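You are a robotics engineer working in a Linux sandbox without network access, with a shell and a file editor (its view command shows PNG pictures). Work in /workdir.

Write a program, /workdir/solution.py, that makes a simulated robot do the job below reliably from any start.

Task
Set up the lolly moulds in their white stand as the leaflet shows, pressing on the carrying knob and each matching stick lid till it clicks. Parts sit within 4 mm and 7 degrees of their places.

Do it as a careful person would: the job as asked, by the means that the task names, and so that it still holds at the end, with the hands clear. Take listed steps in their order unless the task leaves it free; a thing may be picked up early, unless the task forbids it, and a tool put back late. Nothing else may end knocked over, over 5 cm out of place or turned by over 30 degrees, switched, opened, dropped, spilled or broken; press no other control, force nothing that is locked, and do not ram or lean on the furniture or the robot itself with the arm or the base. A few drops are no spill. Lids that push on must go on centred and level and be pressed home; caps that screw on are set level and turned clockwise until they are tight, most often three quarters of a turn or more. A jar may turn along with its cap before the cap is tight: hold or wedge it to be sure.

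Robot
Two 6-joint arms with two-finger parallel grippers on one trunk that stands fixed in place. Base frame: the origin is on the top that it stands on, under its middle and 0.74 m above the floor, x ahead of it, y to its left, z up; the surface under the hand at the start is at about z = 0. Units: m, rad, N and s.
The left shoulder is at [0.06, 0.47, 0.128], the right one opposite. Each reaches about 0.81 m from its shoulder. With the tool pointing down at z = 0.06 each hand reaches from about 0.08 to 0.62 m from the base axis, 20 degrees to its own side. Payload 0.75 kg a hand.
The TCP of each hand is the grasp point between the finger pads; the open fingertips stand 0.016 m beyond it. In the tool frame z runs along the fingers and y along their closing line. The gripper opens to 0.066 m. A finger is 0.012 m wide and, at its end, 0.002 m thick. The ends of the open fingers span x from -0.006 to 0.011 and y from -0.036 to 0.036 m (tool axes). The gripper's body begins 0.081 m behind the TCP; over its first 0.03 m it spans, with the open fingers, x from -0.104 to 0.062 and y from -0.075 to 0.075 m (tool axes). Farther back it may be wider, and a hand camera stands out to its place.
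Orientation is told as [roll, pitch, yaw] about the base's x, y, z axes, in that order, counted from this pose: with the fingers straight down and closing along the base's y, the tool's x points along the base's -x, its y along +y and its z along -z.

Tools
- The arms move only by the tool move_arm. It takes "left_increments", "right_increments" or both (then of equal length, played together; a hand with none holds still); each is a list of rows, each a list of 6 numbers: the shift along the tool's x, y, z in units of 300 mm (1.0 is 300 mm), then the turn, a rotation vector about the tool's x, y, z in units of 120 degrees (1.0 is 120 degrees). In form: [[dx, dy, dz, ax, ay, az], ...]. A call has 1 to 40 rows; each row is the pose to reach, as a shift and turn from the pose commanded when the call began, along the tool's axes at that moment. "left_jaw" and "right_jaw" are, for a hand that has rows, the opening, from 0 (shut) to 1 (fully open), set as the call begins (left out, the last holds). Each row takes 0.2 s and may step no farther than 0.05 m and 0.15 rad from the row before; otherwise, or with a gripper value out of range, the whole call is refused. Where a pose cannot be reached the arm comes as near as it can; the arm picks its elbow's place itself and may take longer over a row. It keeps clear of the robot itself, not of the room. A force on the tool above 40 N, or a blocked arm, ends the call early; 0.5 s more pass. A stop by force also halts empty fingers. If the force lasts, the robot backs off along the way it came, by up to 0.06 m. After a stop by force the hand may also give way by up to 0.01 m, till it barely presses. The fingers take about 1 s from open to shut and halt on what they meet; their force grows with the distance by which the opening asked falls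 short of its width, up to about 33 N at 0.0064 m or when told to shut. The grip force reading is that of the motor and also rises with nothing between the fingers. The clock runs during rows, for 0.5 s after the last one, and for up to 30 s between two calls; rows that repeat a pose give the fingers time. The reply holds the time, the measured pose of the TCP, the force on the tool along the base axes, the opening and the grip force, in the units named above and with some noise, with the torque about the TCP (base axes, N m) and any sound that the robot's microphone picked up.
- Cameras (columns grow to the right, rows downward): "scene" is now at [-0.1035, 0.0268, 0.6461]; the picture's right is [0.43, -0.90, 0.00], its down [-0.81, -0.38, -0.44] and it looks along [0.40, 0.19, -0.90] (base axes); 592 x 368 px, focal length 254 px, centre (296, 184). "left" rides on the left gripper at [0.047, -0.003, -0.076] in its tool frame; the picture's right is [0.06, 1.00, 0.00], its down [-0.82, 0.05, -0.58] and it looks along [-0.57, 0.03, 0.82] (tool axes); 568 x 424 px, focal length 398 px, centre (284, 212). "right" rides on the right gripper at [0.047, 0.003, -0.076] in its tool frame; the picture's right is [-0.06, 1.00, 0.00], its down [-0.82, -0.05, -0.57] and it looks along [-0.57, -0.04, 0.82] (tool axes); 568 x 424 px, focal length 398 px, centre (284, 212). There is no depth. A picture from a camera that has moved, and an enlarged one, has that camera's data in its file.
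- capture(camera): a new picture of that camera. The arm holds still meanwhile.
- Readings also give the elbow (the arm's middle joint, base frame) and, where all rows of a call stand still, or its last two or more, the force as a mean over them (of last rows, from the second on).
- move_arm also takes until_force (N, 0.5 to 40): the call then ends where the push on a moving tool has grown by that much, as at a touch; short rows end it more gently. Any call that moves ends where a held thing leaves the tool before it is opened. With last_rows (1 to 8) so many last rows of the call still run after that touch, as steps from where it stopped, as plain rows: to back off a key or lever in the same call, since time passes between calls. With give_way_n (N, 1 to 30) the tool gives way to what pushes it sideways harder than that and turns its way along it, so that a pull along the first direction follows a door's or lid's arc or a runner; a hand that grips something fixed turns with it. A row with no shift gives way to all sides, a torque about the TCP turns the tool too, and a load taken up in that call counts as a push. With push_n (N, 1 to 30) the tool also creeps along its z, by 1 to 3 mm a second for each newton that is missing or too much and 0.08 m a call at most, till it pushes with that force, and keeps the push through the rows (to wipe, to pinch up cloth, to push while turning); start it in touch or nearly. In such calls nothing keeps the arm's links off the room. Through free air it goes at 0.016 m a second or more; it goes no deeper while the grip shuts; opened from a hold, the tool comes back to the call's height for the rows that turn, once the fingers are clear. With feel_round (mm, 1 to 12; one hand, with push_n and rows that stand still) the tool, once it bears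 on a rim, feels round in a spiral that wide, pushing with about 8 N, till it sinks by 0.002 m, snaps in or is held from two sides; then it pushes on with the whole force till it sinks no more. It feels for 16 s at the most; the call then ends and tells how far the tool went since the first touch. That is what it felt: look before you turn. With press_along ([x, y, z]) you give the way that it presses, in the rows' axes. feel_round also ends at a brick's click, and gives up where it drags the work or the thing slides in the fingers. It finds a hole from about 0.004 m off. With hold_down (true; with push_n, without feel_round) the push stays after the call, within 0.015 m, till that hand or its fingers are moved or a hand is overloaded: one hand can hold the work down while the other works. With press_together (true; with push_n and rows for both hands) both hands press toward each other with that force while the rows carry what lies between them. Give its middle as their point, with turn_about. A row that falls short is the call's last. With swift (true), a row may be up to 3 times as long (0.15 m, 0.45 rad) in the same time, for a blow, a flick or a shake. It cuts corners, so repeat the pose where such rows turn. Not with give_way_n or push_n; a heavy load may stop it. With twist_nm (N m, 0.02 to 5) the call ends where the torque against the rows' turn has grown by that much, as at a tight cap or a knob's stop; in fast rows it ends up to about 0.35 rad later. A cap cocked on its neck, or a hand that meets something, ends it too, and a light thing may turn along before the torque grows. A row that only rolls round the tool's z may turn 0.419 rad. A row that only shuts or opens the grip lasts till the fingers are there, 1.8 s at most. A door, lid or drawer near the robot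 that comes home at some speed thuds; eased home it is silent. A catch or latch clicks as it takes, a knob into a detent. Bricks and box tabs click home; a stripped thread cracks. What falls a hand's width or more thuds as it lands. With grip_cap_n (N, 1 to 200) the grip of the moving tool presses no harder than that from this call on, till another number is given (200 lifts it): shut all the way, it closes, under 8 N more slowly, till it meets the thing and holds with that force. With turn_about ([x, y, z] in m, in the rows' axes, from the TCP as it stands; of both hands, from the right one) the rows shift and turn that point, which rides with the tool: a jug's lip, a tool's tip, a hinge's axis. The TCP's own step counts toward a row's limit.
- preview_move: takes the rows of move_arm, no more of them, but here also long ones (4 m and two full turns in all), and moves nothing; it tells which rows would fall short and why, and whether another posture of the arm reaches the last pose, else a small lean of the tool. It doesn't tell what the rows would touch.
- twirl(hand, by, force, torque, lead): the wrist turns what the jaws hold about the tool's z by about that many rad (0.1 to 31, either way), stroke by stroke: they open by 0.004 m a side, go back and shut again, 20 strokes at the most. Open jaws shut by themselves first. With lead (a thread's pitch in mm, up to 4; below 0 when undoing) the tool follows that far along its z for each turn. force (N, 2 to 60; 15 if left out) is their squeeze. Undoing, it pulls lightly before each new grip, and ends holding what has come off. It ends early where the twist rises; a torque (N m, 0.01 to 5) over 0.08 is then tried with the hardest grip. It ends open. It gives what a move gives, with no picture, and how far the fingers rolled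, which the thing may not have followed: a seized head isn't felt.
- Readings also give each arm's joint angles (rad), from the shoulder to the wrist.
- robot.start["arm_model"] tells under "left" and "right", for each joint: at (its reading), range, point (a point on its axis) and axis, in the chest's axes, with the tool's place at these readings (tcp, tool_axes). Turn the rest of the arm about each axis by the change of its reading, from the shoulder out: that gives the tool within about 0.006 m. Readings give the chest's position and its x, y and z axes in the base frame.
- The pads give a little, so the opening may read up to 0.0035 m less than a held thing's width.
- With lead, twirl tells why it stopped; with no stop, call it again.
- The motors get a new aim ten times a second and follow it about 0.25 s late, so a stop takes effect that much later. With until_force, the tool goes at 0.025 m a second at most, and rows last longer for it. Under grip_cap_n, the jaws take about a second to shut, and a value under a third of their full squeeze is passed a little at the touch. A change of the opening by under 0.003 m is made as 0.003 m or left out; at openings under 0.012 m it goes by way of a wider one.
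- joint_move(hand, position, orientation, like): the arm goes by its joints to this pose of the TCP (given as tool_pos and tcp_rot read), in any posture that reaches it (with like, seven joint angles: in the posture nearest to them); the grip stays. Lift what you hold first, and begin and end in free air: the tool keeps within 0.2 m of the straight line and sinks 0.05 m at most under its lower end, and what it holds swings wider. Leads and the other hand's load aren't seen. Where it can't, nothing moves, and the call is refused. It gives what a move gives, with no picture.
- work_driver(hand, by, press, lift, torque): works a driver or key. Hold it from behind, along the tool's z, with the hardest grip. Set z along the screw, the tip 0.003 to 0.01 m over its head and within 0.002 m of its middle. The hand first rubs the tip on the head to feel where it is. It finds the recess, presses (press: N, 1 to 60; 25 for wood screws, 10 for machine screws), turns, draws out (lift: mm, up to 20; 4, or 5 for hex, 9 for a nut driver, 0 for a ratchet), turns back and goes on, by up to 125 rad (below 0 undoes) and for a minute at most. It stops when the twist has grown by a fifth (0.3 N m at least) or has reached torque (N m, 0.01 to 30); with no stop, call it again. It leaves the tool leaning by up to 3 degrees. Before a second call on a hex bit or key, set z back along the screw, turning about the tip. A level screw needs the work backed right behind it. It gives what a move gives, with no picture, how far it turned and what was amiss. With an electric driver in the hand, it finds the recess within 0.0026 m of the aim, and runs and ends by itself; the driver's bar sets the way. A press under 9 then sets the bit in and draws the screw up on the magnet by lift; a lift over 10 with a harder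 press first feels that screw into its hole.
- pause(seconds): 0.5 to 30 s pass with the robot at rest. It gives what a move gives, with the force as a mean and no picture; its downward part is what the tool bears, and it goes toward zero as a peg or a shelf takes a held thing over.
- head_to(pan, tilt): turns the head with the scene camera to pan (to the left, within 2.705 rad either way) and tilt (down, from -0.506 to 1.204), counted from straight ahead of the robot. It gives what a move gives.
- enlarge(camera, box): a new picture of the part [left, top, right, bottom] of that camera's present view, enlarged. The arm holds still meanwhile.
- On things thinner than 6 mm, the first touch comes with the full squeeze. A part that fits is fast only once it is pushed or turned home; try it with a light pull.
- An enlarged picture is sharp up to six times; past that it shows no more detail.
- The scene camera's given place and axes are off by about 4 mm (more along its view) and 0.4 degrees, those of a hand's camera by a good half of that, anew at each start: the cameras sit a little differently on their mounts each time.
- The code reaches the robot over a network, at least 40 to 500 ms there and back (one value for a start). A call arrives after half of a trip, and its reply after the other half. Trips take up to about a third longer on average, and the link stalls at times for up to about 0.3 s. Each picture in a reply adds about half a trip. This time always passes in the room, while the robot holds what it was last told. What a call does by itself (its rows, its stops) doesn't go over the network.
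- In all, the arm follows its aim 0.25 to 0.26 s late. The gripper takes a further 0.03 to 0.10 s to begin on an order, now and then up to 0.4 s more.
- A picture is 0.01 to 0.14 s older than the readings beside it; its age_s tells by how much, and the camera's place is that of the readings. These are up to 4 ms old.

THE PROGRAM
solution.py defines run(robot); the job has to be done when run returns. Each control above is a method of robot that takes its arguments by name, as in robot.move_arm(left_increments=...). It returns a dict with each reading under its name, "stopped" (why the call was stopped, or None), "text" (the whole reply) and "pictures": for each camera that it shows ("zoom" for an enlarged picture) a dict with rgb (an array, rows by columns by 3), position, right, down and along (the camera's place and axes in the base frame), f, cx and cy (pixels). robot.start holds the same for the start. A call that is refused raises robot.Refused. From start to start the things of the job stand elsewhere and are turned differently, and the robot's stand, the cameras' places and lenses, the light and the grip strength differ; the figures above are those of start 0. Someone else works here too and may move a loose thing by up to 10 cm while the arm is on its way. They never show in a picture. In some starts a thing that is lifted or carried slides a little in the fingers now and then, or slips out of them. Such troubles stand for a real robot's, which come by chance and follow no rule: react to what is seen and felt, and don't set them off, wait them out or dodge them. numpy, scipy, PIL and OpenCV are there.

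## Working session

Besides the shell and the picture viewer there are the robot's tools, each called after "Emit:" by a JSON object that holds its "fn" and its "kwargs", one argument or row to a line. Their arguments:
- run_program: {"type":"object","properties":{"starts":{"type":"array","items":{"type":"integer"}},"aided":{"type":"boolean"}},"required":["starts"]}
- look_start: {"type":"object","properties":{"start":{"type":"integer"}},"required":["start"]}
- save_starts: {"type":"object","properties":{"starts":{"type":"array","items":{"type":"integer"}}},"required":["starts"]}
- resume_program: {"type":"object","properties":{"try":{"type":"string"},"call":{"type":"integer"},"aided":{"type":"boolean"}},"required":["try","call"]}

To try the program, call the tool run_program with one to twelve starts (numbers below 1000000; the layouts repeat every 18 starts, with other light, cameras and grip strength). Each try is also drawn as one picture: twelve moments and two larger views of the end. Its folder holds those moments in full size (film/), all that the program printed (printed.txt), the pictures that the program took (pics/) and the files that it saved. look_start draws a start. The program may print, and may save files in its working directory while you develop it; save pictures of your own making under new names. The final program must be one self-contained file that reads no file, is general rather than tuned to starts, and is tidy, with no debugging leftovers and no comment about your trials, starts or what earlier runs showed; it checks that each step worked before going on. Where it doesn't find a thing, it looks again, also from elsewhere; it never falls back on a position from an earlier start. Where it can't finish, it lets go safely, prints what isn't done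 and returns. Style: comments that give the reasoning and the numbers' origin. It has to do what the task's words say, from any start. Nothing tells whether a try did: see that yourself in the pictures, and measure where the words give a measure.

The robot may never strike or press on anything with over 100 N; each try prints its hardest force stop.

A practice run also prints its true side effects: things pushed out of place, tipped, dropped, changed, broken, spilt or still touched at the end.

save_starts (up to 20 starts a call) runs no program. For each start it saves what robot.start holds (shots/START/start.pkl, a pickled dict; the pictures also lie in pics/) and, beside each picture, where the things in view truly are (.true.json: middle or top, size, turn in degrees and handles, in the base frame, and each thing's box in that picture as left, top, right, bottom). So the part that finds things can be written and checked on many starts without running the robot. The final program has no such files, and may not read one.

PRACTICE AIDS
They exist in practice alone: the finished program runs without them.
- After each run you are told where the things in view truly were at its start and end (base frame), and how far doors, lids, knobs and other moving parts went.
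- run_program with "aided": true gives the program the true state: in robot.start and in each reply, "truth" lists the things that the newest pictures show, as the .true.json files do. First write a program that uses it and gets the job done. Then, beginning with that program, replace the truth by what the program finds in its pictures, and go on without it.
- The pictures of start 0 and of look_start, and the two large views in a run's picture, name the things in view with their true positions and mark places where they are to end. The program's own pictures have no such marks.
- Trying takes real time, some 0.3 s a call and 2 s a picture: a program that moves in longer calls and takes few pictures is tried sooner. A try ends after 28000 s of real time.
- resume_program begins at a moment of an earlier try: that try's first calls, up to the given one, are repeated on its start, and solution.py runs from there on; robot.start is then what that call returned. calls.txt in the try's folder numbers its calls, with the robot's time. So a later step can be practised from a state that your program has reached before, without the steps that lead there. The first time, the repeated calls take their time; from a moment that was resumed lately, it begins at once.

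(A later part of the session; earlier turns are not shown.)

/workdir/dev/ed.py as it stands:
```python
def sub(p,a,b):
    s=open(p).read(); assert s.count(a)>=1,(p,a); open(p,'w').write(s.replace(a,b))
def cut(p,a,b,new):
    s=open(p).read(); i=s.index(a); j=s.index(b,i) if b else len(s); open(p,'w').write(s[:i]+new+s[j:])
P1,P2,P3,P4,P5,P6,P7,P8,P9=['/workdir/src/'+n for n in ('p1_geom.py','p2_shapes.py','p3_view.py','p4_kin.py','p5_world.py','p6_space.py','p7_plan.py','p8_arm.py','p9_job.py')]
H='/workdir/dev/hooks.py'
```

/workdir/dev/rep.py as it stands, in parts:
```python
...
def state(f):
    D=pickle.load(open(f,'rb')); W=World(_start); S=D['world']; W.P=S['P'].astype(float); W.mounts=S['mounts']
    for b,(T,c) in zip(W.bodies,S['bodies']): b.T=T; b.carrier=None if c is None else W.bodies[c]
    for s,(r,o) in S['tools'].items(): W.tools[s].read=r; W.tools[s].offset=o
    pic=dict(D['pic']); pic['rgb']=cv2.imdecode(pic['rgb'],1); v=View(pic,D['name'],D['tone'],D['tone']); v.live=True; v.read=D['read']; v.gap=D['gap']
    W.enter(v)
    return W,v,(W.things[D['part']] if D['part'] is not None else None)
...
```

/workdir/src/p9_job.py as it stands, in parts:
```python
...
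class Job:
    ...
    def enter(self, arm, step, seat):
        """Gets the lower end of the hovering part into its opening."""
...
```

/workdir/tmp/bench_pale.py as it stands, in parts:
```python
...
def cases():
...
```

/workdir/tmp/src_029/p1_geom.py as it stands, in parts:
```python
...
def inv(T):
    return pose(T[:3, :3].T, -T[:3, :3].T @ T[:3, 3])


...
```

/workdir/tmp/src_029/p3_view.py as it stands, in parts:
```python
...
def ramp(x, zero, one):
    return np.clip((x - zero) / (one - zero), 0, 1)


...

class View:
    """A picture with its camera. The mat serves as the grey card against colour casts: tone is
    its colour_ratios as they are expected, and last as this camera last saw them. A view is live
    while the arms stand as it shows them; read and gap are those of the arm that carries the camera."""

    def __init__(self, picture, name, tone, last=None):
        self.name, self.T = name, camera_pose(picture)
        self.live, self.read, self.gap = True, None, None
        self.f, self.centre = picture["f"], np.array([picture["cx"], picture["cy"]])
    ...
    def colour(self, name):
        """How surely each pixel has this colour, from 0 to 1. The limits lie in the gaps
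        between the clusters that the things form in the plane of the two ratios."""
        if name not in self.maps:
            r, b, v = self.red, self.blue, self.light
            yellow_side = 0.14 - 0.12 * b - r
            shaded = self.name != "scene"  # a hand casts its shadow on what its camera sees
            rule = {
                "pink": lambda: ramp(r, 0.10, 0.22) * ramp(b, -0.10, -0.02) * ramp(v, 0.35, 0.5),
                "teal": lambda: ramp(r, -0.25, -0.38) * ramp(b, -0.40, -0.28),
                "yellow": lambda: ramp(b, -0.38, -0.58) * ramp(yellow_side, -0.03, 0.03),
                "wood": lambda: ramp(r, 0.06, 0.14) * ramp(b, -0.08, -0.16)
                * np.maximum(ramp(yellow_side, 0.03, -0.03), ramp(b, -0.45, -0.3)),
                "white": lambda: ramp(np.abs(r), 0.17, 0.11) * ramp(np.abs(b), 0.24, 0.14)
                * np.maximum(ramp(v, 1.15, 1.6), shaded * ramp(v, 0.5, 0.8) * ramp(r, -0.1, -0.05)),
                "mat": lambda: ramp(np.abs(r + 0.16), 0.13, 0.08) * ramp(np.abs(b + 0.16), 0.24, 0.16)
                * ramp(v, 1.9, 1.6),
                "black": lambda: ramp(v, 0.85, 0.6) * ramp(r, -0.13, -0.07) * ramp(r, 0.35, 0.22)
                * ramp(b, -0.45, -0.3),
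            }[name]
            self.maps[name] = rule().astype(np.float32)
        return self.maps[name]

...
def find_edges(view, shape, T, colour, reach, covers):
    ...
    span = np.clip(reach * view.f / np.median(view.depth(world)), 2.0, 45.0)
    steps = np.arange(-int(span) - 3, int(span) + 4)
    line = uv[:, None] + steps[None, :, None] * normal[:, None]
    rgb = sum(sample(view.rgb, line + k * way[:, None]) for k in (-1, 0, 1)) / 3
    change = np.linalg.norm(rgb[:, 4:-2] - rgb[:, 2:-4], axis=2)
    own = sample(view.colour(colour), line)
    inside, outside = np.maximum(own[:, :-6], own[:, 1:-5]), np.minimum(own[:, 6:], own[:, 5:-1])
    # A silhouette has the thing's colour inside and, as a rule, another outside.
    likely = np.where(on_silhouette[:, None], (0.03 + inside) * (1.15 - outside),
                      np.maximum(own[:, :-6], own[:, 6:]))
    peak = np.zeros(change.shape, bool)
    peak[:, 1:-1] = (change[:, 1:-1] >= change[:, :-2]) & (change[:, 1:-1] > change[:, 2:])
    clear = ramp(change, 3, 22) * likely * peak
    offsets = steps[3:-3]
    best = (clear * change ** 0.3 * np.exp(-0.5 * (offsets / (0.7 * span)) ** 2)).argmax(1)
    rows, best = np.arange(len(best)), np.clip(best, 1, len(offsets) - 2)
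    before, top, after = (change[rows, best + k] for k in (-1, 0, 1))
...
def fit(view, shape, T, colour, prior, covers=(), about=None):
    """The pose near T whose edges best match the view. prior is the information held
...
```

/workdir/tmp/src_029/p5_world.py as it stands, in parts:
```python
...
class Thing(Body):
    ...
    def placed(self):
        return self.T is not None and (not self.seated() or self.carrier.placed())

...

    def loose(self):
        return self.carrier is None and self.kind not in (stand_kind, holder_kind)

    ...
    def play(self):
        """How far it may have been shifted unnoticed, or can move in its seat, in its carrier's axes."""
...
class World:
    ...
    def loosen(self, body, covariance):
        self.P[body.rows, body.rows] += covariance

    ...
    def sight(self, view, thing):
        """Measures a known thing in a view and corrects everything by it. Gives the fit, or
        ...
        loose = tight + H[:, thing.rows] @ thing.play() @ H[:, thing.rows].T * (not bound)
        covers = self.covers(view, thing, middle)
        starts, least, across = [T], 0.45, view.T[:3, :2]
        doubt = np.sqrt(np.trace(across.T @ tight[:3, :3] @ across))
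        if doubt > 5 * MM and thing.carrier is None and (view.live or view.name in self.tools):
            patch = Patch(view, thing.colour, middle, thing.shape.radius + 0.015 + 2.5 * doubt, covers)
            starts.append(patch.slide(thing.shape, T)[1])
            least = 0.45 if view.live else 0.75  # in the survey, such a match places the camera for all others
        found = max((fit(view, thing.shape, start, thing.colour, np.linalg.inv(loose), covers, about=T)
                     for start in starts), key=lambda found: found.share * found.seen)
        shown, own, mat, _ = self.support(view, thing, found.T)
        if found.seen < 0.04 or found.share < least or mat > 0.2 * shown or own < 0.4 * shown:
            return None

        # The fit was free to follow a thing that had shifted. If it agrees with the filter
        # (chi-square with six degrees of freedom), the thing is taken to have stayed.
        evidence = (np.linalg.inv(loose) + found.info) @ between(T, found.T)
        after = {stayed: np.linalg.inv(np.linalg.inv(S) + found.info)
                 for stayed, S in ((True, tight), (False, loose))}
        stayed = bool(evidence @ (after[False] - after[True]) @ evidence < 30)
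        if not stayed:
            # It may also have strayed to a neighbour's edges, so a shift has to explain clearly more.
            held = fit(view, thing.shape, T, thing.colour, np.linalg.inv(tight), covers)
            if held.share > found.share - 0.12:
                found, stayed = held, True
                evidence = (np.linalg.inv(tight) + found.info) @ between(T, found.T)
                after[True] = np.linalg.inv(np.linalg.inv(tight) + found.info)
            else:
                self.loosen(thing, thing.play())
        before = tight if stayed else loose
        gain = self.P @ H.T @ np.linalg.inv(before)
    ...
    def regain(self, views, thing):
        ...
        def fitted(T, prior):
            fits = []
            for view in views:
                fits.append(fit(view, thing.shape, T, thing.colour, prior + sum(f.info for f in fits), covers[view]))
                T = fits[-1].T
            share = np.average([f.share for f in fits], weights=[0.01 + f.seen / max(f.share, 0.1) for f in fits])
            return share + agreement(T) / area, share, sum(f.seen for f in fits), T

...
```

View /workdir/tmp/a.png

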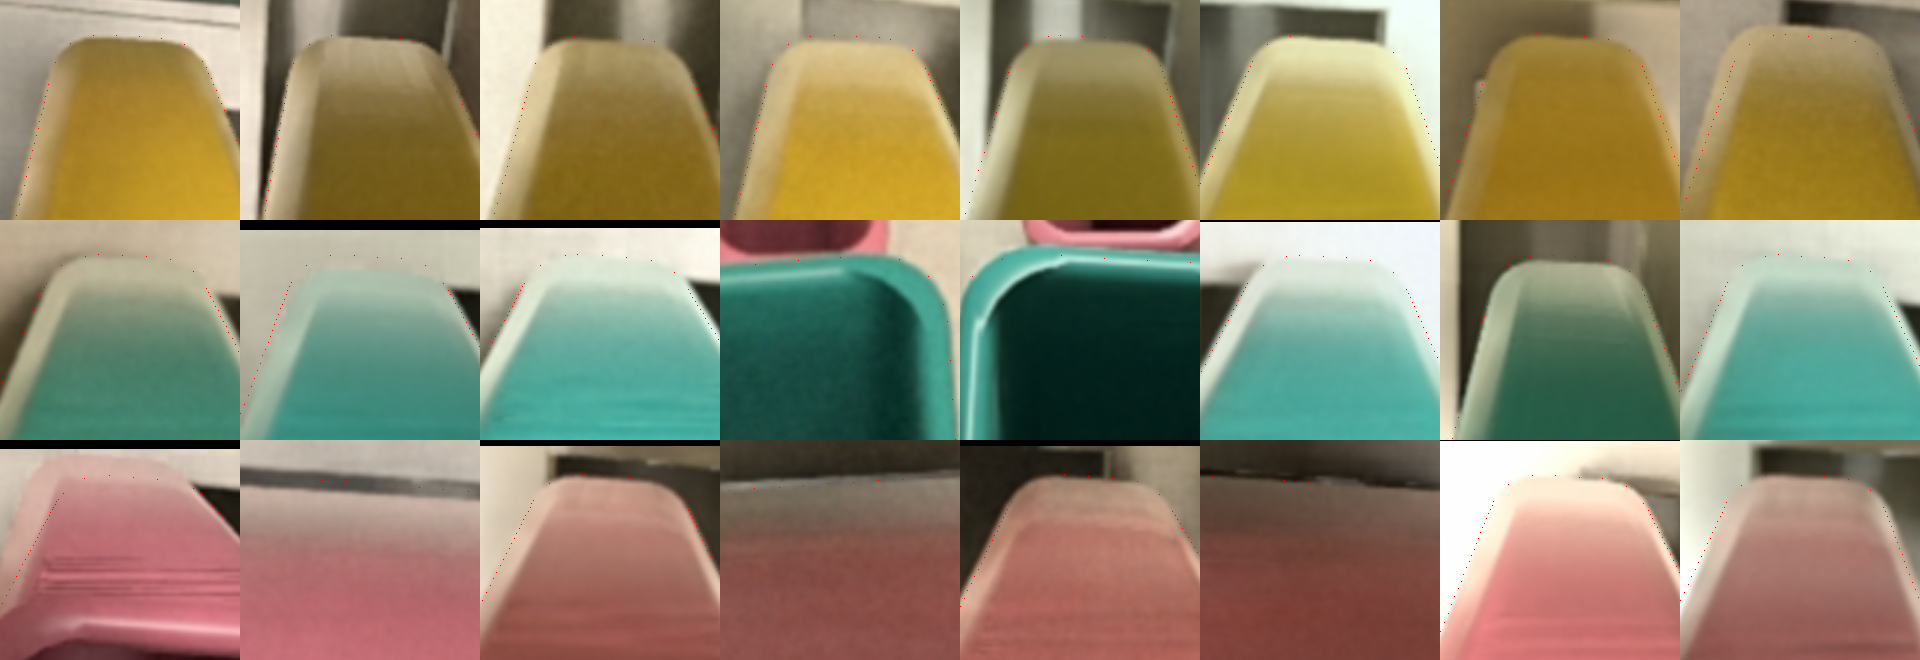

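```bash
cd /workdir; cat > tmp/e4.py <<'EOF'
import sys; sys.path[:0]=['dev']
from ed import *
sub(P3,'''                "wood": lambda''','''                # Glossy walls mirror the white stand, and then keep only a tinge of their colour.
                "pale pink": lambda: np.maximum(self.colour("pink"), ramp(r, *PALE[0]) * ramp(b, -0.10, -0.04)),
                "pale teal": lambda: np.maximum(self.colour("teal"), ramp(-r, *PALE[1]) * ramp(b, -0.09, -0.04)),
                "pale yellow": lambda: np.maximum(self.colour("yellow"), ramp(-b, *PALE[2]) * ramp(r, -0.03, 0.01)),
                "wood": lambda''')
sub(P3,"class View:","PALE = [(0.03, 0.07), (0.04, 0.08), (0.06, 0.12)]\nOUT = 1.15\n\nclass View:")
sub(P3,"(1.15 - outside)","((OUT if 'pale' in colour else 1.15) - outside)")
sub(P5,"    def loose(self):\n","""    def hue(self):
        return "pale " + self.colour if self.kind is mould_kind and self.carrier else self.colour

    def loose(self):
""")
sub(P5,"fit(view, thing.shape, start, thing.colour,","fit(view, thing.shape, start, thing.hue(),")
sub(P5,"held = fit(view, thing.shape, T, thing.colour,","held = fit(view, thing.shape, T, thing.hue(),")
sub(P5,"fit(view, thing.shape, T, thing.colour, prior + sum","fit(view, thing.shape, T, thing.hue(), prior + sum")
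EOF
python3 tmp/e4.py; cat > tmp/bench2.py <<'EOF'
import sys; sys.path[:0]=['dev','tmp']
from bench_pale import *
import lib,copy
VAR=eval(sys.argv[1]); SCENE=len(sys.argv)>2
def one2(c):
    run,name,ns=c; W0,v,p0=state(f'{run}/s{ns[0]:03d}.pkl'); res=[]
    for n in ns[-2:]:
        W,v,part=state(f'{run}/s{n:03d}.pkl')
        if not isinstance(part.carrier,Tool) or (v.name=='scene')!=SCENE: continue
        part.T=p0.T.copy(); W.loosen(part,part.play()/25); W.enter(v)
        if W.stand.placed(): W.sight(v,W.stand)
        P=W.P.copy(); Ts=[copy.deepcopy(b.T) for b in W.bodies]; off={s:t.offset.copy() for s,t in W.tools.items()}
        for k,var in enumerate(VAR):
            W.P=P.copy()
            for b,T in zip(W.bodies,Ts): b.T=copy.deepcopy(T)
            for s,t in W.tools.items(): t.offset=off[s].copy()
            W.enter(v); v.maps={a:b for a,b in v.maps.items() if 'pale' not in a}; lib.__dict__.update(var)
            f=W.sight(v,part); d=(inv(p0.T)@part.T)[:3,3]
            res.append((run,n,name,k,f.share if f else 0,*d*1000))
    return res
C=[c for c in cases() if 'mould' in c[1]]
R=sum(mp.Pool(2).map(one2,C),[]); pickle.dump(R,open('tmp/bench2.pkl','wb'))
for k,var in enumerate(VAR):
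    print(var)
    for name in sorted({r[2] for r in R}):
        a=np.array([r[4:] for r in R if r[2]==name and r[3]==k]); e=np.hypot(a[:,1],a[:,2])
        print(f'  {name:13s} n{len(a)} share {np.percentile(a[:,0],[10,50]).round(2)} xy {np.percentile(e,[50,75,90,97]).round(1)} >2mm {(e>2).sum():2d} z {np.percentile(abs(a[:,3]),90):.1f}')
EOF
time OMP_NUM_THREADS=1 python3 tmp/bench2.py "[dict(PALE=[(9,10)]*3,OUT=1.15)]+[dict(PALE=p,OUT=o) for p in ([(0.03,0.07),(0.04,0.08),(0.06,0.12)],[(0.015,0.05),(0.02,0.06),(0.03,0.09)],[(0.02,0.12),(0.02,0.12),(0.03,0.2)]) for o in (1.15,1.03)]"
```

```text
{'PALE': [(9, 10), (9, 10), (9, 10)], 'OUT': 1.15}
  pink mould    n48 share [0.79 0.89] xy [1.7 2.8 4.2 4.4] >2mm 20 z 0.8
  teal mould    n47 share [0.75 0.85] xy [2.5 3.  3.7 5.4] >2mm 25 z 0.9
  yellow mould  n48 share [0.75 0.85] xy [3.8 5.2 5.7 6.1] >2mm 42 z 1.9
{'PALE': [(0.03, 0.07), (0.04, 0.08), (0.06, 0.12)], 'OUT': 1.15}
  pink mould    n48 share [0.81 0.91] xy [0.4 0.8 2.1 3.1] >2mm  5 z 0.6
  teal mould    n47 share [0.76 0.88] xy [0.7 1.3 2.2 2.8] >2mm  7 z 0.8
  yellow mould  n48 share [0.61 0.79] xy [1.  2.6 4.2 4.7] >2mm 14 z 2.2
{'PALE': [(0.03, 0.07), (0.04, 0.08), (0.06, 0.12)], 'OUT': 1.03}
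  pink mould    n48 share [0.78 0.85] xy [0.4 0.8 2.2 3.1] >2mm  6 z 0.6
  teal mould    n47 share [0.73 0.83] xy [0.6 1.3 2.1 2.6] >2mm  7 z 0.9
  yellow mould  n48 share [0.51 0.63] xy [0.9 2.1 4.1 4.9] >2mm 13 z 2.4
{'PALE': [(0.015, 0.05), (0.02, 0.06), (0.03, 0.09)], 'OUT': 1.15}
  pink mould    n48 share [0.81 0.9 ] xy [0.5 0.9 2.1 3.1] >2mm  6 z 0.6
  teal mould    n47 share [0.76 0.89] xy [0.5 1.  1.4 2.5] >2mm  4 z 0.8
  yellow mould  n48 share [0.65 0.79] xy [0.8 3.  3.8 4.5] >2mm 15 z 2.2
{'PALE': [(0.015, 0.05), (0.02, 0.06), (0.03, 0.09)], 'OUT': 1.03}
  pink mould    n48 share [0.77 0.84] xy [0.4 0.9 2.4 4.1] >2mm  7 z 0.8
  teal mould    n47 share [0.73 0.84] xy [0.5 1.  1.4 2.4] >2mm  4 z 0.9
  yellow mould  n48 share [0.49 0.6 ] xy [0.7 2.7 4.6 5.7] >2mm 16 z 2.5
{'PALE': [(0.02, 0.12), (0.02, 0.12), (0.03, 0.2)], 'OUT': 1.15}
  pink mould    n48 share [0.81 0.91] xy [0.5 1.3 2.5 3.4] >2mm  9 z 0.6
  teal mould    n47 share [0.75 0.88] xy [0.8 1.5 2.2 2.9] >2mm  9 z 0.7
  yellow mould  n48 share [0.68 0.85] xy [0.7 1.6 3.6 4. ] >2mm  9 z 2.3
{'PALE': [(0.02, 0.12), (0.02, 0.12), (0.03, 0.2)], 'OUT': 1.03}
  pink mould    n48 share [0.78 0.85] xy [0.4 1.  2.4 3.4] >2mm  7 z 0.6
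  teal mould    n47 share [0.74 0.84] xy [0.7 1.4 2.2 2.8] >2mm 10 z 0.8
  yellow mould  n48 share [0.54 0.7 ] xy [1.  1.6 3.8 4.5] >2mm 10 z 2.4
real	1m22.513s
user	2m5.829s
sys	0m0.903s
```

```bash
cd /workdir; wc -l src/*.py dev/hooks.py; grep -n "PALE\|OUT\b" src/*.py; cat dev/build.sh; cat dev/ed.py
```

```text
   184 src/p1_geom.py
   123 src/p2_shapes.py
   206 src/p3_view.py
    63 src/p4_kin.py
   471 src/p5_world.py
   227 src/p6_space.py
   425 src/p7_plan.py
   213 src/p8_arm.py
   618 src/p9_job.py
   113 dev/hooks.py
  2643 total
src/p3_view.py:41:PALE = [(0.03, 0.07), (0.04, 0.08), (0.06, 0.12)]
src/p3_view.py:42:OUT = 1.15
src/p3_view.py:86:                "pale pink": lambda: np.maximum(self.colour("pink"), ramp(r, *PALE[0]) * ramp(b, -0.10, -0.04)),
src/p3_view.py:87:                "pale teal": lambda: np.maximum(self.colour("teal"), ramp(-r, *PALE[1]) * ramp(b, -0.09, -0.04)),
src/p3_view.py:88:                "pale yellow": lambda: np.maximum(self.colour("yellow"), ramp(-b, *PALE[2]) * ramp(r, -0.03, 0.01)),
src/p3_view.py:158:    likely = np.where(on_silhouette[:, None], (0.03 + inside) * ((OUT if 'pale' in colour else 1.15) - outside),
#!/bin/bash
cd /workdir; if [ "$1" = final ]; then cat src/p*.py > solution.py; else cat src/p*.py dev/hooks.py $@ > solution.py; fi; python3 -c "import ast;ast.parse(open('solution.py').read())"
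def sub(p,a,b):
    s=open(p).read(); assert s.count(a)>=1,(p,a); open(p,'w').write(s.replace(a,b))
def cut(p,a,b,new):
    s=open(p).read(); i=s.index(a); j=s.index(b,i) if b else len(s); open(p,'w').write(s[:i]+new+s[j:])
P1,P2,P3,P4,P5,P6,P7,P8,P9=['/workdir/src/'+n for n in ('p1_geom.py','p2_shapes.py','p3_view.py','p4_kin.py','p5_world.py','p6_space.py','p7_plan.py','p8_arm.py','p9_job.py')]
H='/workdir/dev/hooks.py'
```

```bash
cd /workdir; cat src/p1_geom.py src/p2_shapes.py src/p3_view.py
```

```text
import collections
import contextlib
import functools
import heapq
import itertools

import cv2
import numpy as np
from scipy.spatial import ConvexHull
from scipy.spatial.transform import Rotation

MM = 0.001
DEG = np.pi / 180
X, Y, Z = np.eye(3)


# --------------------------------------------------------------------------------------
# Poses: 4 x 4 matrices that take a thing's own axes into the base frame
# --------------------------------------------------------------------------------------

def pose(rotation=np.eye(3), place=(0, 0, 0)):
    T = np.eye(4)
    T[:3, :3], T[:3, 3] = rotation, place
    return T


def shift(x, y, z):
    return pose(place=(x, y, z))


def turn(axis, angle=1.0):
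    return pose(cv2.Rodrigues(np.asarray(axis, float) * angle)[0])


def inv(T):
    return pose(T[:3, :3].T, -T[:3, :3].T @ T[:3, 3])


def carry(T, points):
    return np.asarray(points) @ T[:3, :3].T + T[:3, 3]


def unit(v):
    return v / np.maximum(np.linalg.norm(v, axis=-1, keepdims=True), 1e-12)


def rotvec(R):
    return Rotation.from_matrix(R[:3, :3]).as_rotvec()


def nudged(T, step):
    """T shifted by step[:3] and turned about its own origin by step[3:] (base axes)."""
    return pose(turn(step[3:])[:3, :3] @ T[:3, :3], T[:3, 3] + step[:3])


def between(A, B):
    """The step that nudges A into B."""
    return np.r_[B[:3, 3] - A[:3, 3], rotvec(B[:3, :3] @ A[:3, :3].T)]


def apart(A, B):
    """Distance and angle between two poses."""
    step = between(A, B)
    return np.linalg.norm(step[:3]), np.linalg.norm(step[3:])


def angle_between(a, b):
    return np.arccos(np.clip(np.dot(unit(a), unit(b)), -1, 1))


def yaw_of(T):
    return np.arctan2(T[1, 0], T[0, 0])


# --------------------------------------------------------------------------------------
# Shapes: unions of convex solids, with points along their edges for the edge fitter
# --------------------------------------------------------------------------------------

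def along_segment(a, b, spacing):
    count = max(1, int(round(np.linalg.norm(b - a) / spacing)))
    return a + np.outer((np.arange(count) + 0.5) / count, b - a)


class Shape:
    """solids: point clouds, each standing for its convex hull. rims: (outline, depth) of
    level rims, anticlockwise about +z, that show as lines inside the silhouette. A depth is
    the thickness of the plate round a hole: where its wall shows, the lower edge is the sharp one."""

    def __init__(self, solids, rims=(), spacing=2 * MM):
        self.corners = [np.asarray(points, float) for points in solids]
        self.spacing = spacing
        self.planes, edges = [], []
        for points in self.corners:
            hull = ConvexHull(points)
            self.planes.append(np.unique(hull.equations.round(7), axis=0))
            for i, j in ((i, j) for i, row in enumerate(hull.neighbors) for j in row if i < j):
                n1, n2 = hull.equations[i, :3], hull.equations[j, :3]
                if n1 @ n2 < 0.99995:
                    a, b = points[np.intersect1d(hull.simplices[i], hull.simplices[j])]
                    if np.linalg.norm(b - a) > 0.3 * spacing:
                        edges += [(p, unit(b - a), n1, n2) for p in along_segment(a, b, spacing)]
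        self.edges = np.array(edges).reshape(-1, 4, 3)
        lines = [(p, unit(b - a), np.cross(Z, unit(b - a)), depth * Z)
                 for rim, depth in rims for a, b in zip(rim, np.roll(rim, -1, 0))
                 if np.linalg.norm(b - a) > 0.3 * spacing for p in along_segment(a, b, spacing)]
        self.lines = np.array(lines).reshape(-1, 4, 3)
        everything = np.vstack(self.corners)
        self.middle = (everything.min(0) + everything.max(0)) / 2
        self.half = (everything.max(0) - everything.min(0)) / 2
        self.radius = np.linalg.norm(everything - self.middle, axis=1).max()

    def blocks(self, eye, points, reach=1.0, grow=0.0):
        """Which of the rays from the eye to the points (times reach) pass through the shape?"""
        hit = np.zeros(len(points), bool)
        rays = points - eye
        for planes in self.planes:
            start = planes[:, :3] @ eye + planes[:, 3] - grow
            slope = rays @ planes[:, :3].T
            cut = -start / np.where(np.abs(slope) < 1e-12, 1e-12, slope)
            enter = np.where(slope < 0, cut, 0).max(1)
            leave = np.where(slope >= 0, cut, reach).min(1)
            hit |= enter < np.minimum(leave, reach)
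        return hit

    def distance(self, points):
        """Distance of points from the shape (a lower bound near corners; negative inside)."""
        return np.min([(points @ p[:, :3].T + p[:, 3]).max(-1) for p in self.planes], axis=0)

    def clearance(self, T, points, limit):
        """The least distance of points (base frame) from the shape at T, up to a limit."""
        points = (points - T[:3, 3]) @ T[:3, :3]
        points = points[(np.abs(points - self.middle) < self.half + limit).all(1)]
        return min(self.distance(points).min(), limit) if len(points) else limit

    def outline(self, eye):
        """Points, tangents and outward directions of what an eye sees of the shape's edges,
        and which of them lie on the silhouette."""
        point, tangent, n1, n2 = self.edges.transpose(1, 0, 2)
        view = eye - point
        keep = ((n1 * view).sum(1) > 0) != ((n2 * view).sum(1) > 0)
        point, tangent, view = point[keep], tangent[keep], view[keep]
        out = unit(np.cross(tangent, view))
        out *= np.sign((out * (n1 + n2)[keep]).sum(1))[:, None]
        # A point is on the silhouette if a ray just beside it misses the whole shape.
        keep = ~self.blocks(eye, point + 0.7 * MM * out, reach=10.0)
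        point, tangent, out = point[keep], tangent[keep], out[keep]
        on_silhouette = np.ones(len(point), bool)
        if len(self.lines):
            p, t, wall, depth = self.lines.transpose(1, 0, 2)
            o = unit(np.cross(t, eye - p))
            keep = ((unit(eye - p)[:, 2] > 0.15) & ~self.blocks(eye, p + 0.3 * MM * Z)
                    & self.blocks(eye, p + 0.7 * MM * o, reach=10.0)
                    & self.blocks(eye, p - 0.7 * MM * o, reach=10.0))
            p = p - depth * (((eye - p) * wall).sum(1) > 0)[:, None]
            point, tangent = np.vstack([point, p[keep]]), np.vstack([tangent, t[keep]])
            out = np.vstack([out, o[keep]])
            on_silhouette = np.r_[on_silhouette, np.zeros(keep.sum(), bool)]
        return point, tangent, out, on_silhouette


def oblong(width, length, radius, z, facets=3, middle=(0, 0)):
    """A rectangle with rounded corners at height z, anticlockwise."""
    points = []
    for quarter, (sx, sy) in enumerate(((1, 1), (-1, 1), (-1, -1), (1, -1))):
        for k in range(facets + 1 if radius else 1):
            a = (quarter + k / facets) * np.pi / 2
            points.append((middle[0] + sx * (width / 2 - radius) + radius * np.cos(a),
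                           middle[1] + sy * (length / 2 - radius) + radius * np.sin(a), z))
    return np.array(points)


def ring(radius, z, facets=24):
    a = np.arange(facets) * 2 * np.pi / facets
    return np.c_[radius * np.cos(a), radius * np.sin(a), np.full(facets, z)]


def box(xs, ys, zs):
    return np.array(list(itertools.product(xs, ys, zs)), float)


def blade(thickness, profile):
    """A flat piece, thin along x; profile lists (half width, z)."""
    return np.array([(sx * thickness / 2, sy * w, z) for w, z in profile
                     for sx in (-1, 1) for sy in (-1, 1)])


# --------------------------------------------------------------------------------------
# The parts of the set, in mm, measured by fitting these models to enlarged pictures
# --------------------------------------------------------------------------------------

def slab(width, length, radius, z0, z1):
    return np.vstack([oblong(width, length, radius, z0), oblong(width, length, radius, z1)])


def in_mm(solids, rims=(), spacing=1.5):
    return Shape([s * MM for s in solids], [(r * MM, d * MM) for r, d in rims], spacing * MM)


# The stand: origin under its middle, x along the rows. Its floor's edge is too dark to
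# show, so the model has only the floor's upper face.
FLOOR_Z, DECK_Z, STUD_Z = 6 * MM, 50 * MM, 63 * MM
SLOTS = [(50 * column, 43 * row) for row in (1, -1) for column in (-1, 0, 1)]
STAND = in_mm([slab(168, 156, 11, 44.5, 50), slab(168, 156, 11, 5.3, 6.2),
               np.vstack([ring(6, 50, 16), ring(6, 62, 16), ring(5, 63, 16)]),
               box((-79, -75), (-70, 70), (6, 45)), box((75, 79), (-70, 70), (6, 45))],
              [(oblong(24.7, 48.5, 0, 50, middle=slot), 5.5) for slot in SLOTS]
              + [(oblong(168, 156, 11, 50), 0)], spacing=2.5)

# A mould: origin in the middle of its bottom, thin along x. Its top all but fills a slot.
MOULD_H = 85 * MM
MOULD = in_mm([np.vstack([oblong(24, 48, 5, 85), oblong(20.5, 45.3, 6, 0)])],
              [(oblong(24, 48, 5, 85), 0), (oblong(20, 44, 4, 85), 0)])

# A lid: origin in the middle of its plate's underside, z towards the handle, thin along x.
# The solids are plate, plug, stick and handle.
LID = in_mm([slab(30, 54, 8, 0, 3.5), slab(16.3, 40, 3, -7, 0),
             blade(3.3, [(5.3, 0), (5.3, -52.5), (2, -58.2)]),
             blade(11.4, [(8, 3.5), (10.8, 35.8), (8.9, 42.7), (4.3, 45.6), (0, 45.8)])])

# The knob: origin in the middle of its foot, which has the hole for the stud.
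KNOB_PROFILE = [(13.3, 0), (13.3, 4.8), (10, 15), (8, 78.8), (14, 86), (14, 98), (9.2, 103)]
KNOB = in_mm([np.vstack([ring(*a), ring(*b)]) for a, b in zip(KNOB_PROFILE, KNOB_PROFILE[1:])])

# The wooden drying holder: top, floor and end walls. Lids stand in it or poke into its open sides.
HOLDER = in_mm([slab(72, 276, 4, 62, 70), slab(72, 276, 4, 0, 8),
                box((-33, 33), (-138, -130), (8, 62)), box((-33, 33), (130, 138), (8, 62))],
               [(oblong(72, 276, 4, 70), 0)], spacing=4)

# A leaflet: an A3 sheet that leans back on a steeper prop. Its section, x away from the reader:
LEAFLET_SECTION = np.array([(-96.5, 0), (38.5, 265), (96.5, 0)])
LEAFLET = in_mm([np.vstack([box((x - 0.5, x + 0.5), (-210, 210), [z]) for x, z in LEAFLET_SECTION[k:k + 2]])
                 for k in (0, 1)], spacing=8)


def skin(corners, spacing):
    """Points all over the hull of the corners."""
    points = []
    for a, b, c in corners[ConvexHull(corners).simplices]:
        n = int(max(np.linalg.norm(b - a), np.linalg.norm(c - a)) / spacing * 1.5) + 1
        points += [a + (b - a) * i / n + (c - a) * j / n for i in range(n + 1) for j in range(n + 1 - i)]
    points = np.vstack([corners, points])
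    return points[np.unique(np.round(points / spacing), axis=0, return_index=True)[1]]


def lying(shape, tilted, foot=0.0):
    """The shape's pose when it is tilted so, with its middle over the origin."""
    x, y, _ = carry(tilted, shape.middle)
    return shift(-x, -y, foot - carry(tilted, np.vstack(shape.corners))[:, 2].min()) @ tilted


def resting(shape, tilted, period, foot=0.0):
    """One way to rest, at every 10 degrees of yaw up to the shape's symmetry."""
    return [turn(Z, yaw * DEG) @ lying(shape, tilted, foot) for yaw in range(0, period, 10)]


class Kind:
    """rests: the poses to look for; rare_rests: those after a fall. slack: how far (m, rad) a
    true rest may differ in height and tilt; things that lie may lean on a neighbour."""

    def __init__(self, name, shape, slack=None, rests=(), rare_rests=()):
        self.name, self.shape, self.slack = name, shape, slack
        self.rests, self.rare_rests = list(rests), list(rare_rests)
        self.skin = np.vstack([skin(corners, shape.radius / 14) for corners in shape.corners])
        self.rests_on_mat = [T for T in self.rests + self.rare_rests if carry(T, self.skin)[:, 2].min() < 3 * MM]


LEVEL = np.eye(4)
stand_kind = Kind("stand", STAND, (0.1 * MM, 0.1 * DEG), resting(STAND, LEVEL, 180, foot=5.3 * MM))
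holder_kind = Kind("holder", HOLDER, (0.3 * MM, 0.3 * DEG), resting(HOLDER, LEVEL, 180))
knob_kind = Kind("knob", KNOB, (1.0 * MM, 1.5 * DEG), resting(KNOB, turn(Y, 90 * DEG), 360),
                 [lying(KNOB, LEVEL)])
mould_kind = Kind("mould", MOULD, (0.3 * MM, 0.5 * DEG), resting(MOULD, LEVEL, 180),
                  resting(MOULD, turn(Y, 91 * DEG), 360) + resting(MOULD, turn(X, 91 * DEG), 360))
# A lid lies on its plate and handle with the stick in the air, or stands in the drying holder.
# After a fall it may rest on its stick instead of its handle, and on an end of its plate.
lid_kind = Kind("lid", LID, (2.0 * MM, 6 * DEG),
                resting(LID, turn(Y, 102 * DEG), 360) + resting(LID, LEVEL, 180, foot=12 * MM),
                sum((resting(LID, turn(axis, tilt * DEG), 360) for axis, tilt in ((X, 113), (X, 67), (Y, 77))), []))


# --------------------------------------------------------------------------------------
# The hand, in mm along the tool's axes, from the robot's data and from pictures of it
# --------------------------------------------------------------------------------------

FULL_GAP, FINGERTIP = 66 * MM, 16 * MM
FINGERS = {s: in_mm([np.vstack([box((-2.1, 7.9), (0, 1.7 * s), [16.1]),
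                                box((-24, 20), (6 * s, 28.5 * s), [-45])])], spacing=1.0)
           for s in (1, -1)}
JAWS = {s: [FINGERS[s].corners[0], box((-26, 24), (3 * s, 34 * s), (-81, -45)) * MM] for s in (1, -1)}
HAND_BODY = [corners * MM for corners in (
    box((-22, 22), (-75, 75), (-125, -81)),     # the rail of the jaws
    box((-35, 35), (-25, 25), (-235, -81)),     # motor and wrist
    box((-104, -25), (-23, 23), (-150, -85)),   # the bracket on the far side from the camera
    box((36, 62), (-12, 12), (-97, -72)))]      # the camera
FOREARM_SHAPE = in_mm([box((-30, 30), (-45, 45), (-30, 330))], spacing=50)
JAW_SKIN = {s: np.vstack([skin(JAWS[s][0], 4 * MM), skin(JAWS[s][1], 7 * MM)]) for s in (1, -1)}
BODY_SKIN = np.vstack([skin(corners, 9 * MM) for corners in HAND_BODY])


@functools.cache
def hand_points(gap):
    return np.vstack([JAW_SKIN[s] + s * gap / 2 * Y for s in (1, -1)] + [BODY_SKIN])


@functools.cache
def hand_shape(gap):
    return Shape([corners + s * gap / 2 * Y for s in (1, -1) for corners in JAWS[s]] + HAND_BODY, spacing=0.05)


# --------------------------------------------------------------------------------------
# Pictures: colour classes, and fitting a shape's edges to them
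# --------------------------------------------------------------------------------------

def ramp(x, zero, one):
    return np.clip((x - zero) / (one - zero), 0, 1)


def sample(image, uv):
    """The image at picture points (pixel k has its middle at k + 0.5)."""
    uv = (np.asarray(uv) - 0.5).astype(np.float32)
    flat = uv.reshape(-1, uv.shape[-2], 2)
    got = cv2.remap(image, flat[..., 0], flat[..., 1], cv2.INTER_LINEAR,
                    borderMode=cv2.BORDER_REPLICATE)
    return got.reshape(uv.shape[:-1] + image.shape[2:])


def camera_pose(picture):
    axes = np.c_[picture["right"], picture["down"], picture["along"]]
    return pose(Rotation.from_matrix(axes).as_matrix(), picture["position"])


def colour_ratios(rgb):
    """The logs of red and of blue over green, and green. The 6 keeps grain in the dark from
    looking like colour."""
    logs = np.log(rgb + 6.0)
    return logs[..., 0] - logs[..., 1], logs[..., 2] - logs[..., 1], rgb[..., 1]


def mat_tone(picture):
    """The commonest colour on the top in the head's picture: that of the mat which covers it."""
    view = View(picture, "scene", (0, 0, 100))
    x, y, _ = view.on_level(np.indices(view.size).T, 0.0).transpose(2, 0, 1)
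    tones = np.dstack(colour_ratios(view.rgb))[(np.abs(x - 0.3) < 0.2) & (np.abs(y - 0.1) < 0.42)]
    alike = [(np.abs(tones - tone) < (0.04, 0.06, 0.2 * tone[2])).all(1) for tone in tones[::len(tones) // 200]]
    return np.median(tones[max(alike, key=np.sum)], axis=0)


PALE = [(0.03, 0.07), (0.04, 0.08), (0.06, 0.12)]
OUT = 1.15

class View:
    """A picture with its camera. The mat serves as the grey card against colour casts: tone is
    its colour_ratios as they are expected, and last as this camera last saw them. A view is live
    while the arms stand as it shows them; read and gap are those of the arm that carries the camera."""

    def __init__(self, picture, name, tone, last=None):
        self.name, self.T = name, camera_pose(picture)
        self.live, self.read, self.gap = True, None, None
        self.f, self.centre = picture["f"], np.array([picture["cx"], picture["cy"]])
        self.rgb = cv2.GaussianBlur(picture["rgb"].astype(np.float32), (0, 0), 0.7)
        self.size = np.array(self.rgb.shape[1::-1])
        red, blue, green = colour_ratios(self.rgb)
        lit = (green > 0.6 * tone[2]) & (green < 1.7 * tone[2])
        for _ in range(2):
            r, b = red - tone[0], blue - tone[1]
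            mat = lit & (r > -0.18) & (r < 0.1) & (np.abs(b) < 0.2) & (r + b < 0.12)  # not white in shadow
            if mat.mean() < 0.12:
                tone = tone if last is None else last
                break
            tone = [float(np.median(channel[mat])) for channel in (red, blue, green)]
        self.tone = tone
        # Log colour ratios against white; the mat lies at (-0.16, -0.12) from it.
        self.red, self.blue = red - tone[0] - 0.16, blue - tone[1] - 0.12
        self.light = self.rgb.max(2) / tone[2]
        self.maps = {}

    @property
    def eye(self):
        return self.T[:3, 3]

    def colour(self, name):
        """How surely each pixel has this colour, from 0 to 1. The limits lie in the gaps
        between the clusters that the things form in the plane of the two ratios."""
        if name not in self.maps:
            r, b, v = self.red, self.blue, self.light
            yellow_side = 0.14 - 0.12 * b - r
            shaded = self.name != "scene"  # a hand casts its shadow on what its camera sees
            rule = {
                "pink": lambda: ramp(r, 0.10, 0.22) * ramp(b, -0.10, -0.02) * ramp(v, 0.35, 0.5),
                "teal": lambda: ramp(r, -0.25, -0.38) * ramp(b, -0.40, -0.28),
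                "yellow": lambda: ramp(b, -0.38, -0.58) * ramp(yellow_side, -0.03, 0.03),
                # Glossy walls mirror the white stand, and then keep only a tinge of their colour.
                "pale pink": lambda: np.maximum(self.colour("pink"), ramp(r, *PALE[0]) * ramp(b, -0.10, -0.04)),
                "pale teal": lambda: np.maximum(self.colour("teal"), ramp(-r, *PALE[1]) * ramp(b, -0.09, -0.04)),
                "pale yellow": lambda: np.maximum(self.colour("yellow"), ramp(-b, *PALE[2]) * ramp(r, -0.03, 0.01)),
                "wood": lambda: ramp(r, 0.06, 0.14) * ramp(b, -0.08, -0.16)
                * np.maximum(ramp(yellow_side, 0.03, -0.03), ramp(b, -0.45, -0.3)),
                "white": lambda: ramp(np.abs(r), 0.17, 0.11) * ramp(np.abs(b), 0.24, 0.14)
                * np.maximum(ramp(v, 1.15, 1.6), shaded * ramp(v, 0.5, 0.8) * ramp(r, -0.1, -0.05)),
                "mat": lambda: ramp(np.abs(r + 0.16), 0.13, 0.08) * ramp(np.abs(b + 0.16), 0.24, 0.16)
                * ramp(v, 1.9, 1.6),
                "black": lambda: ramp(v, 0.85, 0.6) * ramp(r, -0.13, -0.07) * ramp(r, 0.35, 0.22)
                * ramp(b, -0.45, -0.3),
            }[name]
            self.maps[name] = rule().astype(np.float32)
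        return self.maps[name]

    def depth(self, points):
        return (np.asarray(points) - self.eye) @ self.T[:3, 2]

    def project(self, points):
        local = (np.asarray(points) - self.eye) @ self.T[:3, :3]
        return self.centre + self.f * local[..., :2] / np.maximum(local[..., 2:], 1e-4)

    def shows(self, points, margin=0):
        uv = self.project(points)
        return (self.depth(points) > 0.015) & (uv > margin).all(-1) & (uv < self.size - margin).all(-1)

    def on_level(self, uv, z):
        """Where the rays of picture points meet the level z."""
        uv = np.asarray(uv, float)
        rays = np.concatenate([(uv - self.centre) / self.f, np.ones(uv.shape[:-1] + (1,))], -1)
        rays = rays @ self.T[:3, :3].T
        return self.eye + rays * ((z - self.eye[2]) / np.minimum(rays[..., 2:], -1e-3))

    def silhouette(self, shape, T, corner=(0, 0), size=None, scale=1.0):
        size = self.size if size is None else size
        mask = np.zeros((int(size[1]), int(size[0])), np.uint8)
        for points in shape.corners:
            points = carry(T, points)
            points = points[self.depth(points) > 0.01]
            if len(points) > 2:
                uv = np.clip((self.project(points) - corner) * scale - 0.5, -2e4, 2e4)
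                cv2.fillConvexPoly(mask, cv2.convexHull((uv * 16).astype(np.int32)), 1, shift=4)
        return mask


def find_edges(view, shape, T, colour, reach, covers):
    """Looks to both sides of the shape's expected edges, up to reach (m), for the picture's.
    Gives the shape's points, the picture normals, the found places, their weights, and which
    of them lie on the silhouette."""
    point, tangent, out, on_silhouette = shape.outline(carry(inv(T), view.eye))
    world = carry(T, point)
    keep = view.shows(world, 3)
    for cover in covers:
        if keep.any():
            local = inv(cover.pose())
            keep[keep] = ~cover.shape.blocks(carry(local, view.eye), carry(local, world[keep]), grow=1 * MM)
    if keep.sum() < 4:
        return None
    point, world, on_silhouette = point[keep], world[keep], on_silhouette[keep]
    uv = view.project(world)
    way = unit(view.project(world + 1e-4 * tangent[keep] @ T[:3, :3].T) - uv)
    normal = way[:, ::-1] * (1, -1)
    normal *= np.sign(((view.project(world + 1e-4 * out[keep] @ T[:3, :3].T) - uv) * normal).sum(1))[:, None]

    span = np.clip(reach * view.f / np.median(view.depth(world)), 2.0, 45.0)
    steps = np.arange(-int(span) - 3, int(span) + 4)
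    line = uv[:, None] + steps[None, :, None] * normal[:, None]
    rgb = sum(sample(view.rgb, line + k * way[:, None]) for k in (-1, 0, 1)) / 3
    change = np.linalg.norm(rgb[:, 4:-2] - rgb[:, 2:-4], axis=2)
    own = sample(view.colour(colour), line)
    inside, outside = np.maximum(own[:, :-6], own[:, 1:-5]), np.minimum(own[:, 6:], own[:, 5:-1])
    # A silhouette has the thing's colour inside and, as a rule, another outside.
    likely = np.where(on_silhouette[:, None], (0.03 + inside) * ((OUT if 'pale' in colour else 1.15) - outside),
                      np.maximum(own[:, :-6], own[:, 6:]))
    peak = np.zeros(change.shape, bool)
    peak[:, 1:-1] = (change[:, 1:-1] >= change[:, :-2]) & (change[:, 1:-1] > change[:, 2:])
    clear = ramp(change, 3, 22) * likely * peak
    offsets = steps[3:-3]
    best = (clear * change ** 0.3 * np.exp(-0.5 * (offsets / (0.7 * span)) ** 2)).argmax(1)
    rows, best = np.arange(len(best)), np.clip(best, 1, len(offsets) - 2)
    before, top, after = (change[rows, best + k] for k in (-1, 0, 1))
    fine = np.clip(0.5 * (before - after) / np.minimum(before - 2 * top + after, -1e-6), -0.5, 0.5)
    places = uv + (offsets[best] + fine)[:, None] * normal
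    return point, normal, places, np.minimum(clear[rows, best], 1), on_silhouette


class Fit:
    """T: the pose. seen: the length of edge that was matched. share: that as a part of the
    length which should show. info: what the pictures tell about the pose."""

    def __init__(self, T, seen=0.0, share=0.0, info=np.zeros((6, 6))):
        self.T, self.seen, self.share, self.info = T, seen, share, info


def fit(view, shape, T, colour, prior, covers=(), about=None):
    """The pose near T whose edges best match the view. prior is the information held
    beforehand, about the pose 'about' (T if left out); covers are the things in the way."""
    about, swell = T if about is None else about, 0.0
    for reach in (6 * MM, 3.5 * MM, 2 * MM, 1 * MM):
        edges = find_edges(view, shape, T, colour, reach, covers)
        if edges is None:
            return Fit(T)
        point, normal, place, clarity, on_silhouette = edges
        for tolerance in reach * np.array([1.0, 0.6, 0.4]):
            world = carry(T, point)
            uv, pixel = view.project(world), view.depth(world) / view.f
            misfit = (((uv - place) * normal).sum(1) + swell * on_silhouette) * pixel
            limit = np.maximum(tolerance, 1.2 * pixel)
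            # Neighbouring points err alike, so each counts as good to 0.7 mm or a pixel only.
            weight = clarity / (1 + (misfit / limit) ** 2) ** 2 / np.maximum(0.7 * MM, pixel) ** 2
            push = np.c_[normal, -((uv - view.centre) * normal).sum(1) / view.f] @ view.T[:3, :3].T
            # Blur makes a silhouette swell or shrink by half a pixel: the seventh unknown.
            slope = np.c_[push, np.cross(world - T[:3, 3], push), on_silhouette * pixel]
            info, pull = slope.T @ (slope * weight[:, None]), -slope.T @ (misfit * weight)
            info[6, 6] += 1 / 0.5 ** 2
            pull -= np.r_[prior @ between(about, T), swell / 0.5 ** 2]
            step = np.linalg.solve(info + np.pad(prior, (0, 1)), pull)
            T, swell = nudged(T, step[:6]), swell + step[6]
    matched = (np.abs(misfit) < 1.5 * limit) & (clarity > 0.1)
    info = info[:6, :6] - np.outer(info[:6, 6], info[6, :6]) / info[6, 6]
    return Fit(T, matched.sum() * shape.spacing, matched.mean(), info)
```

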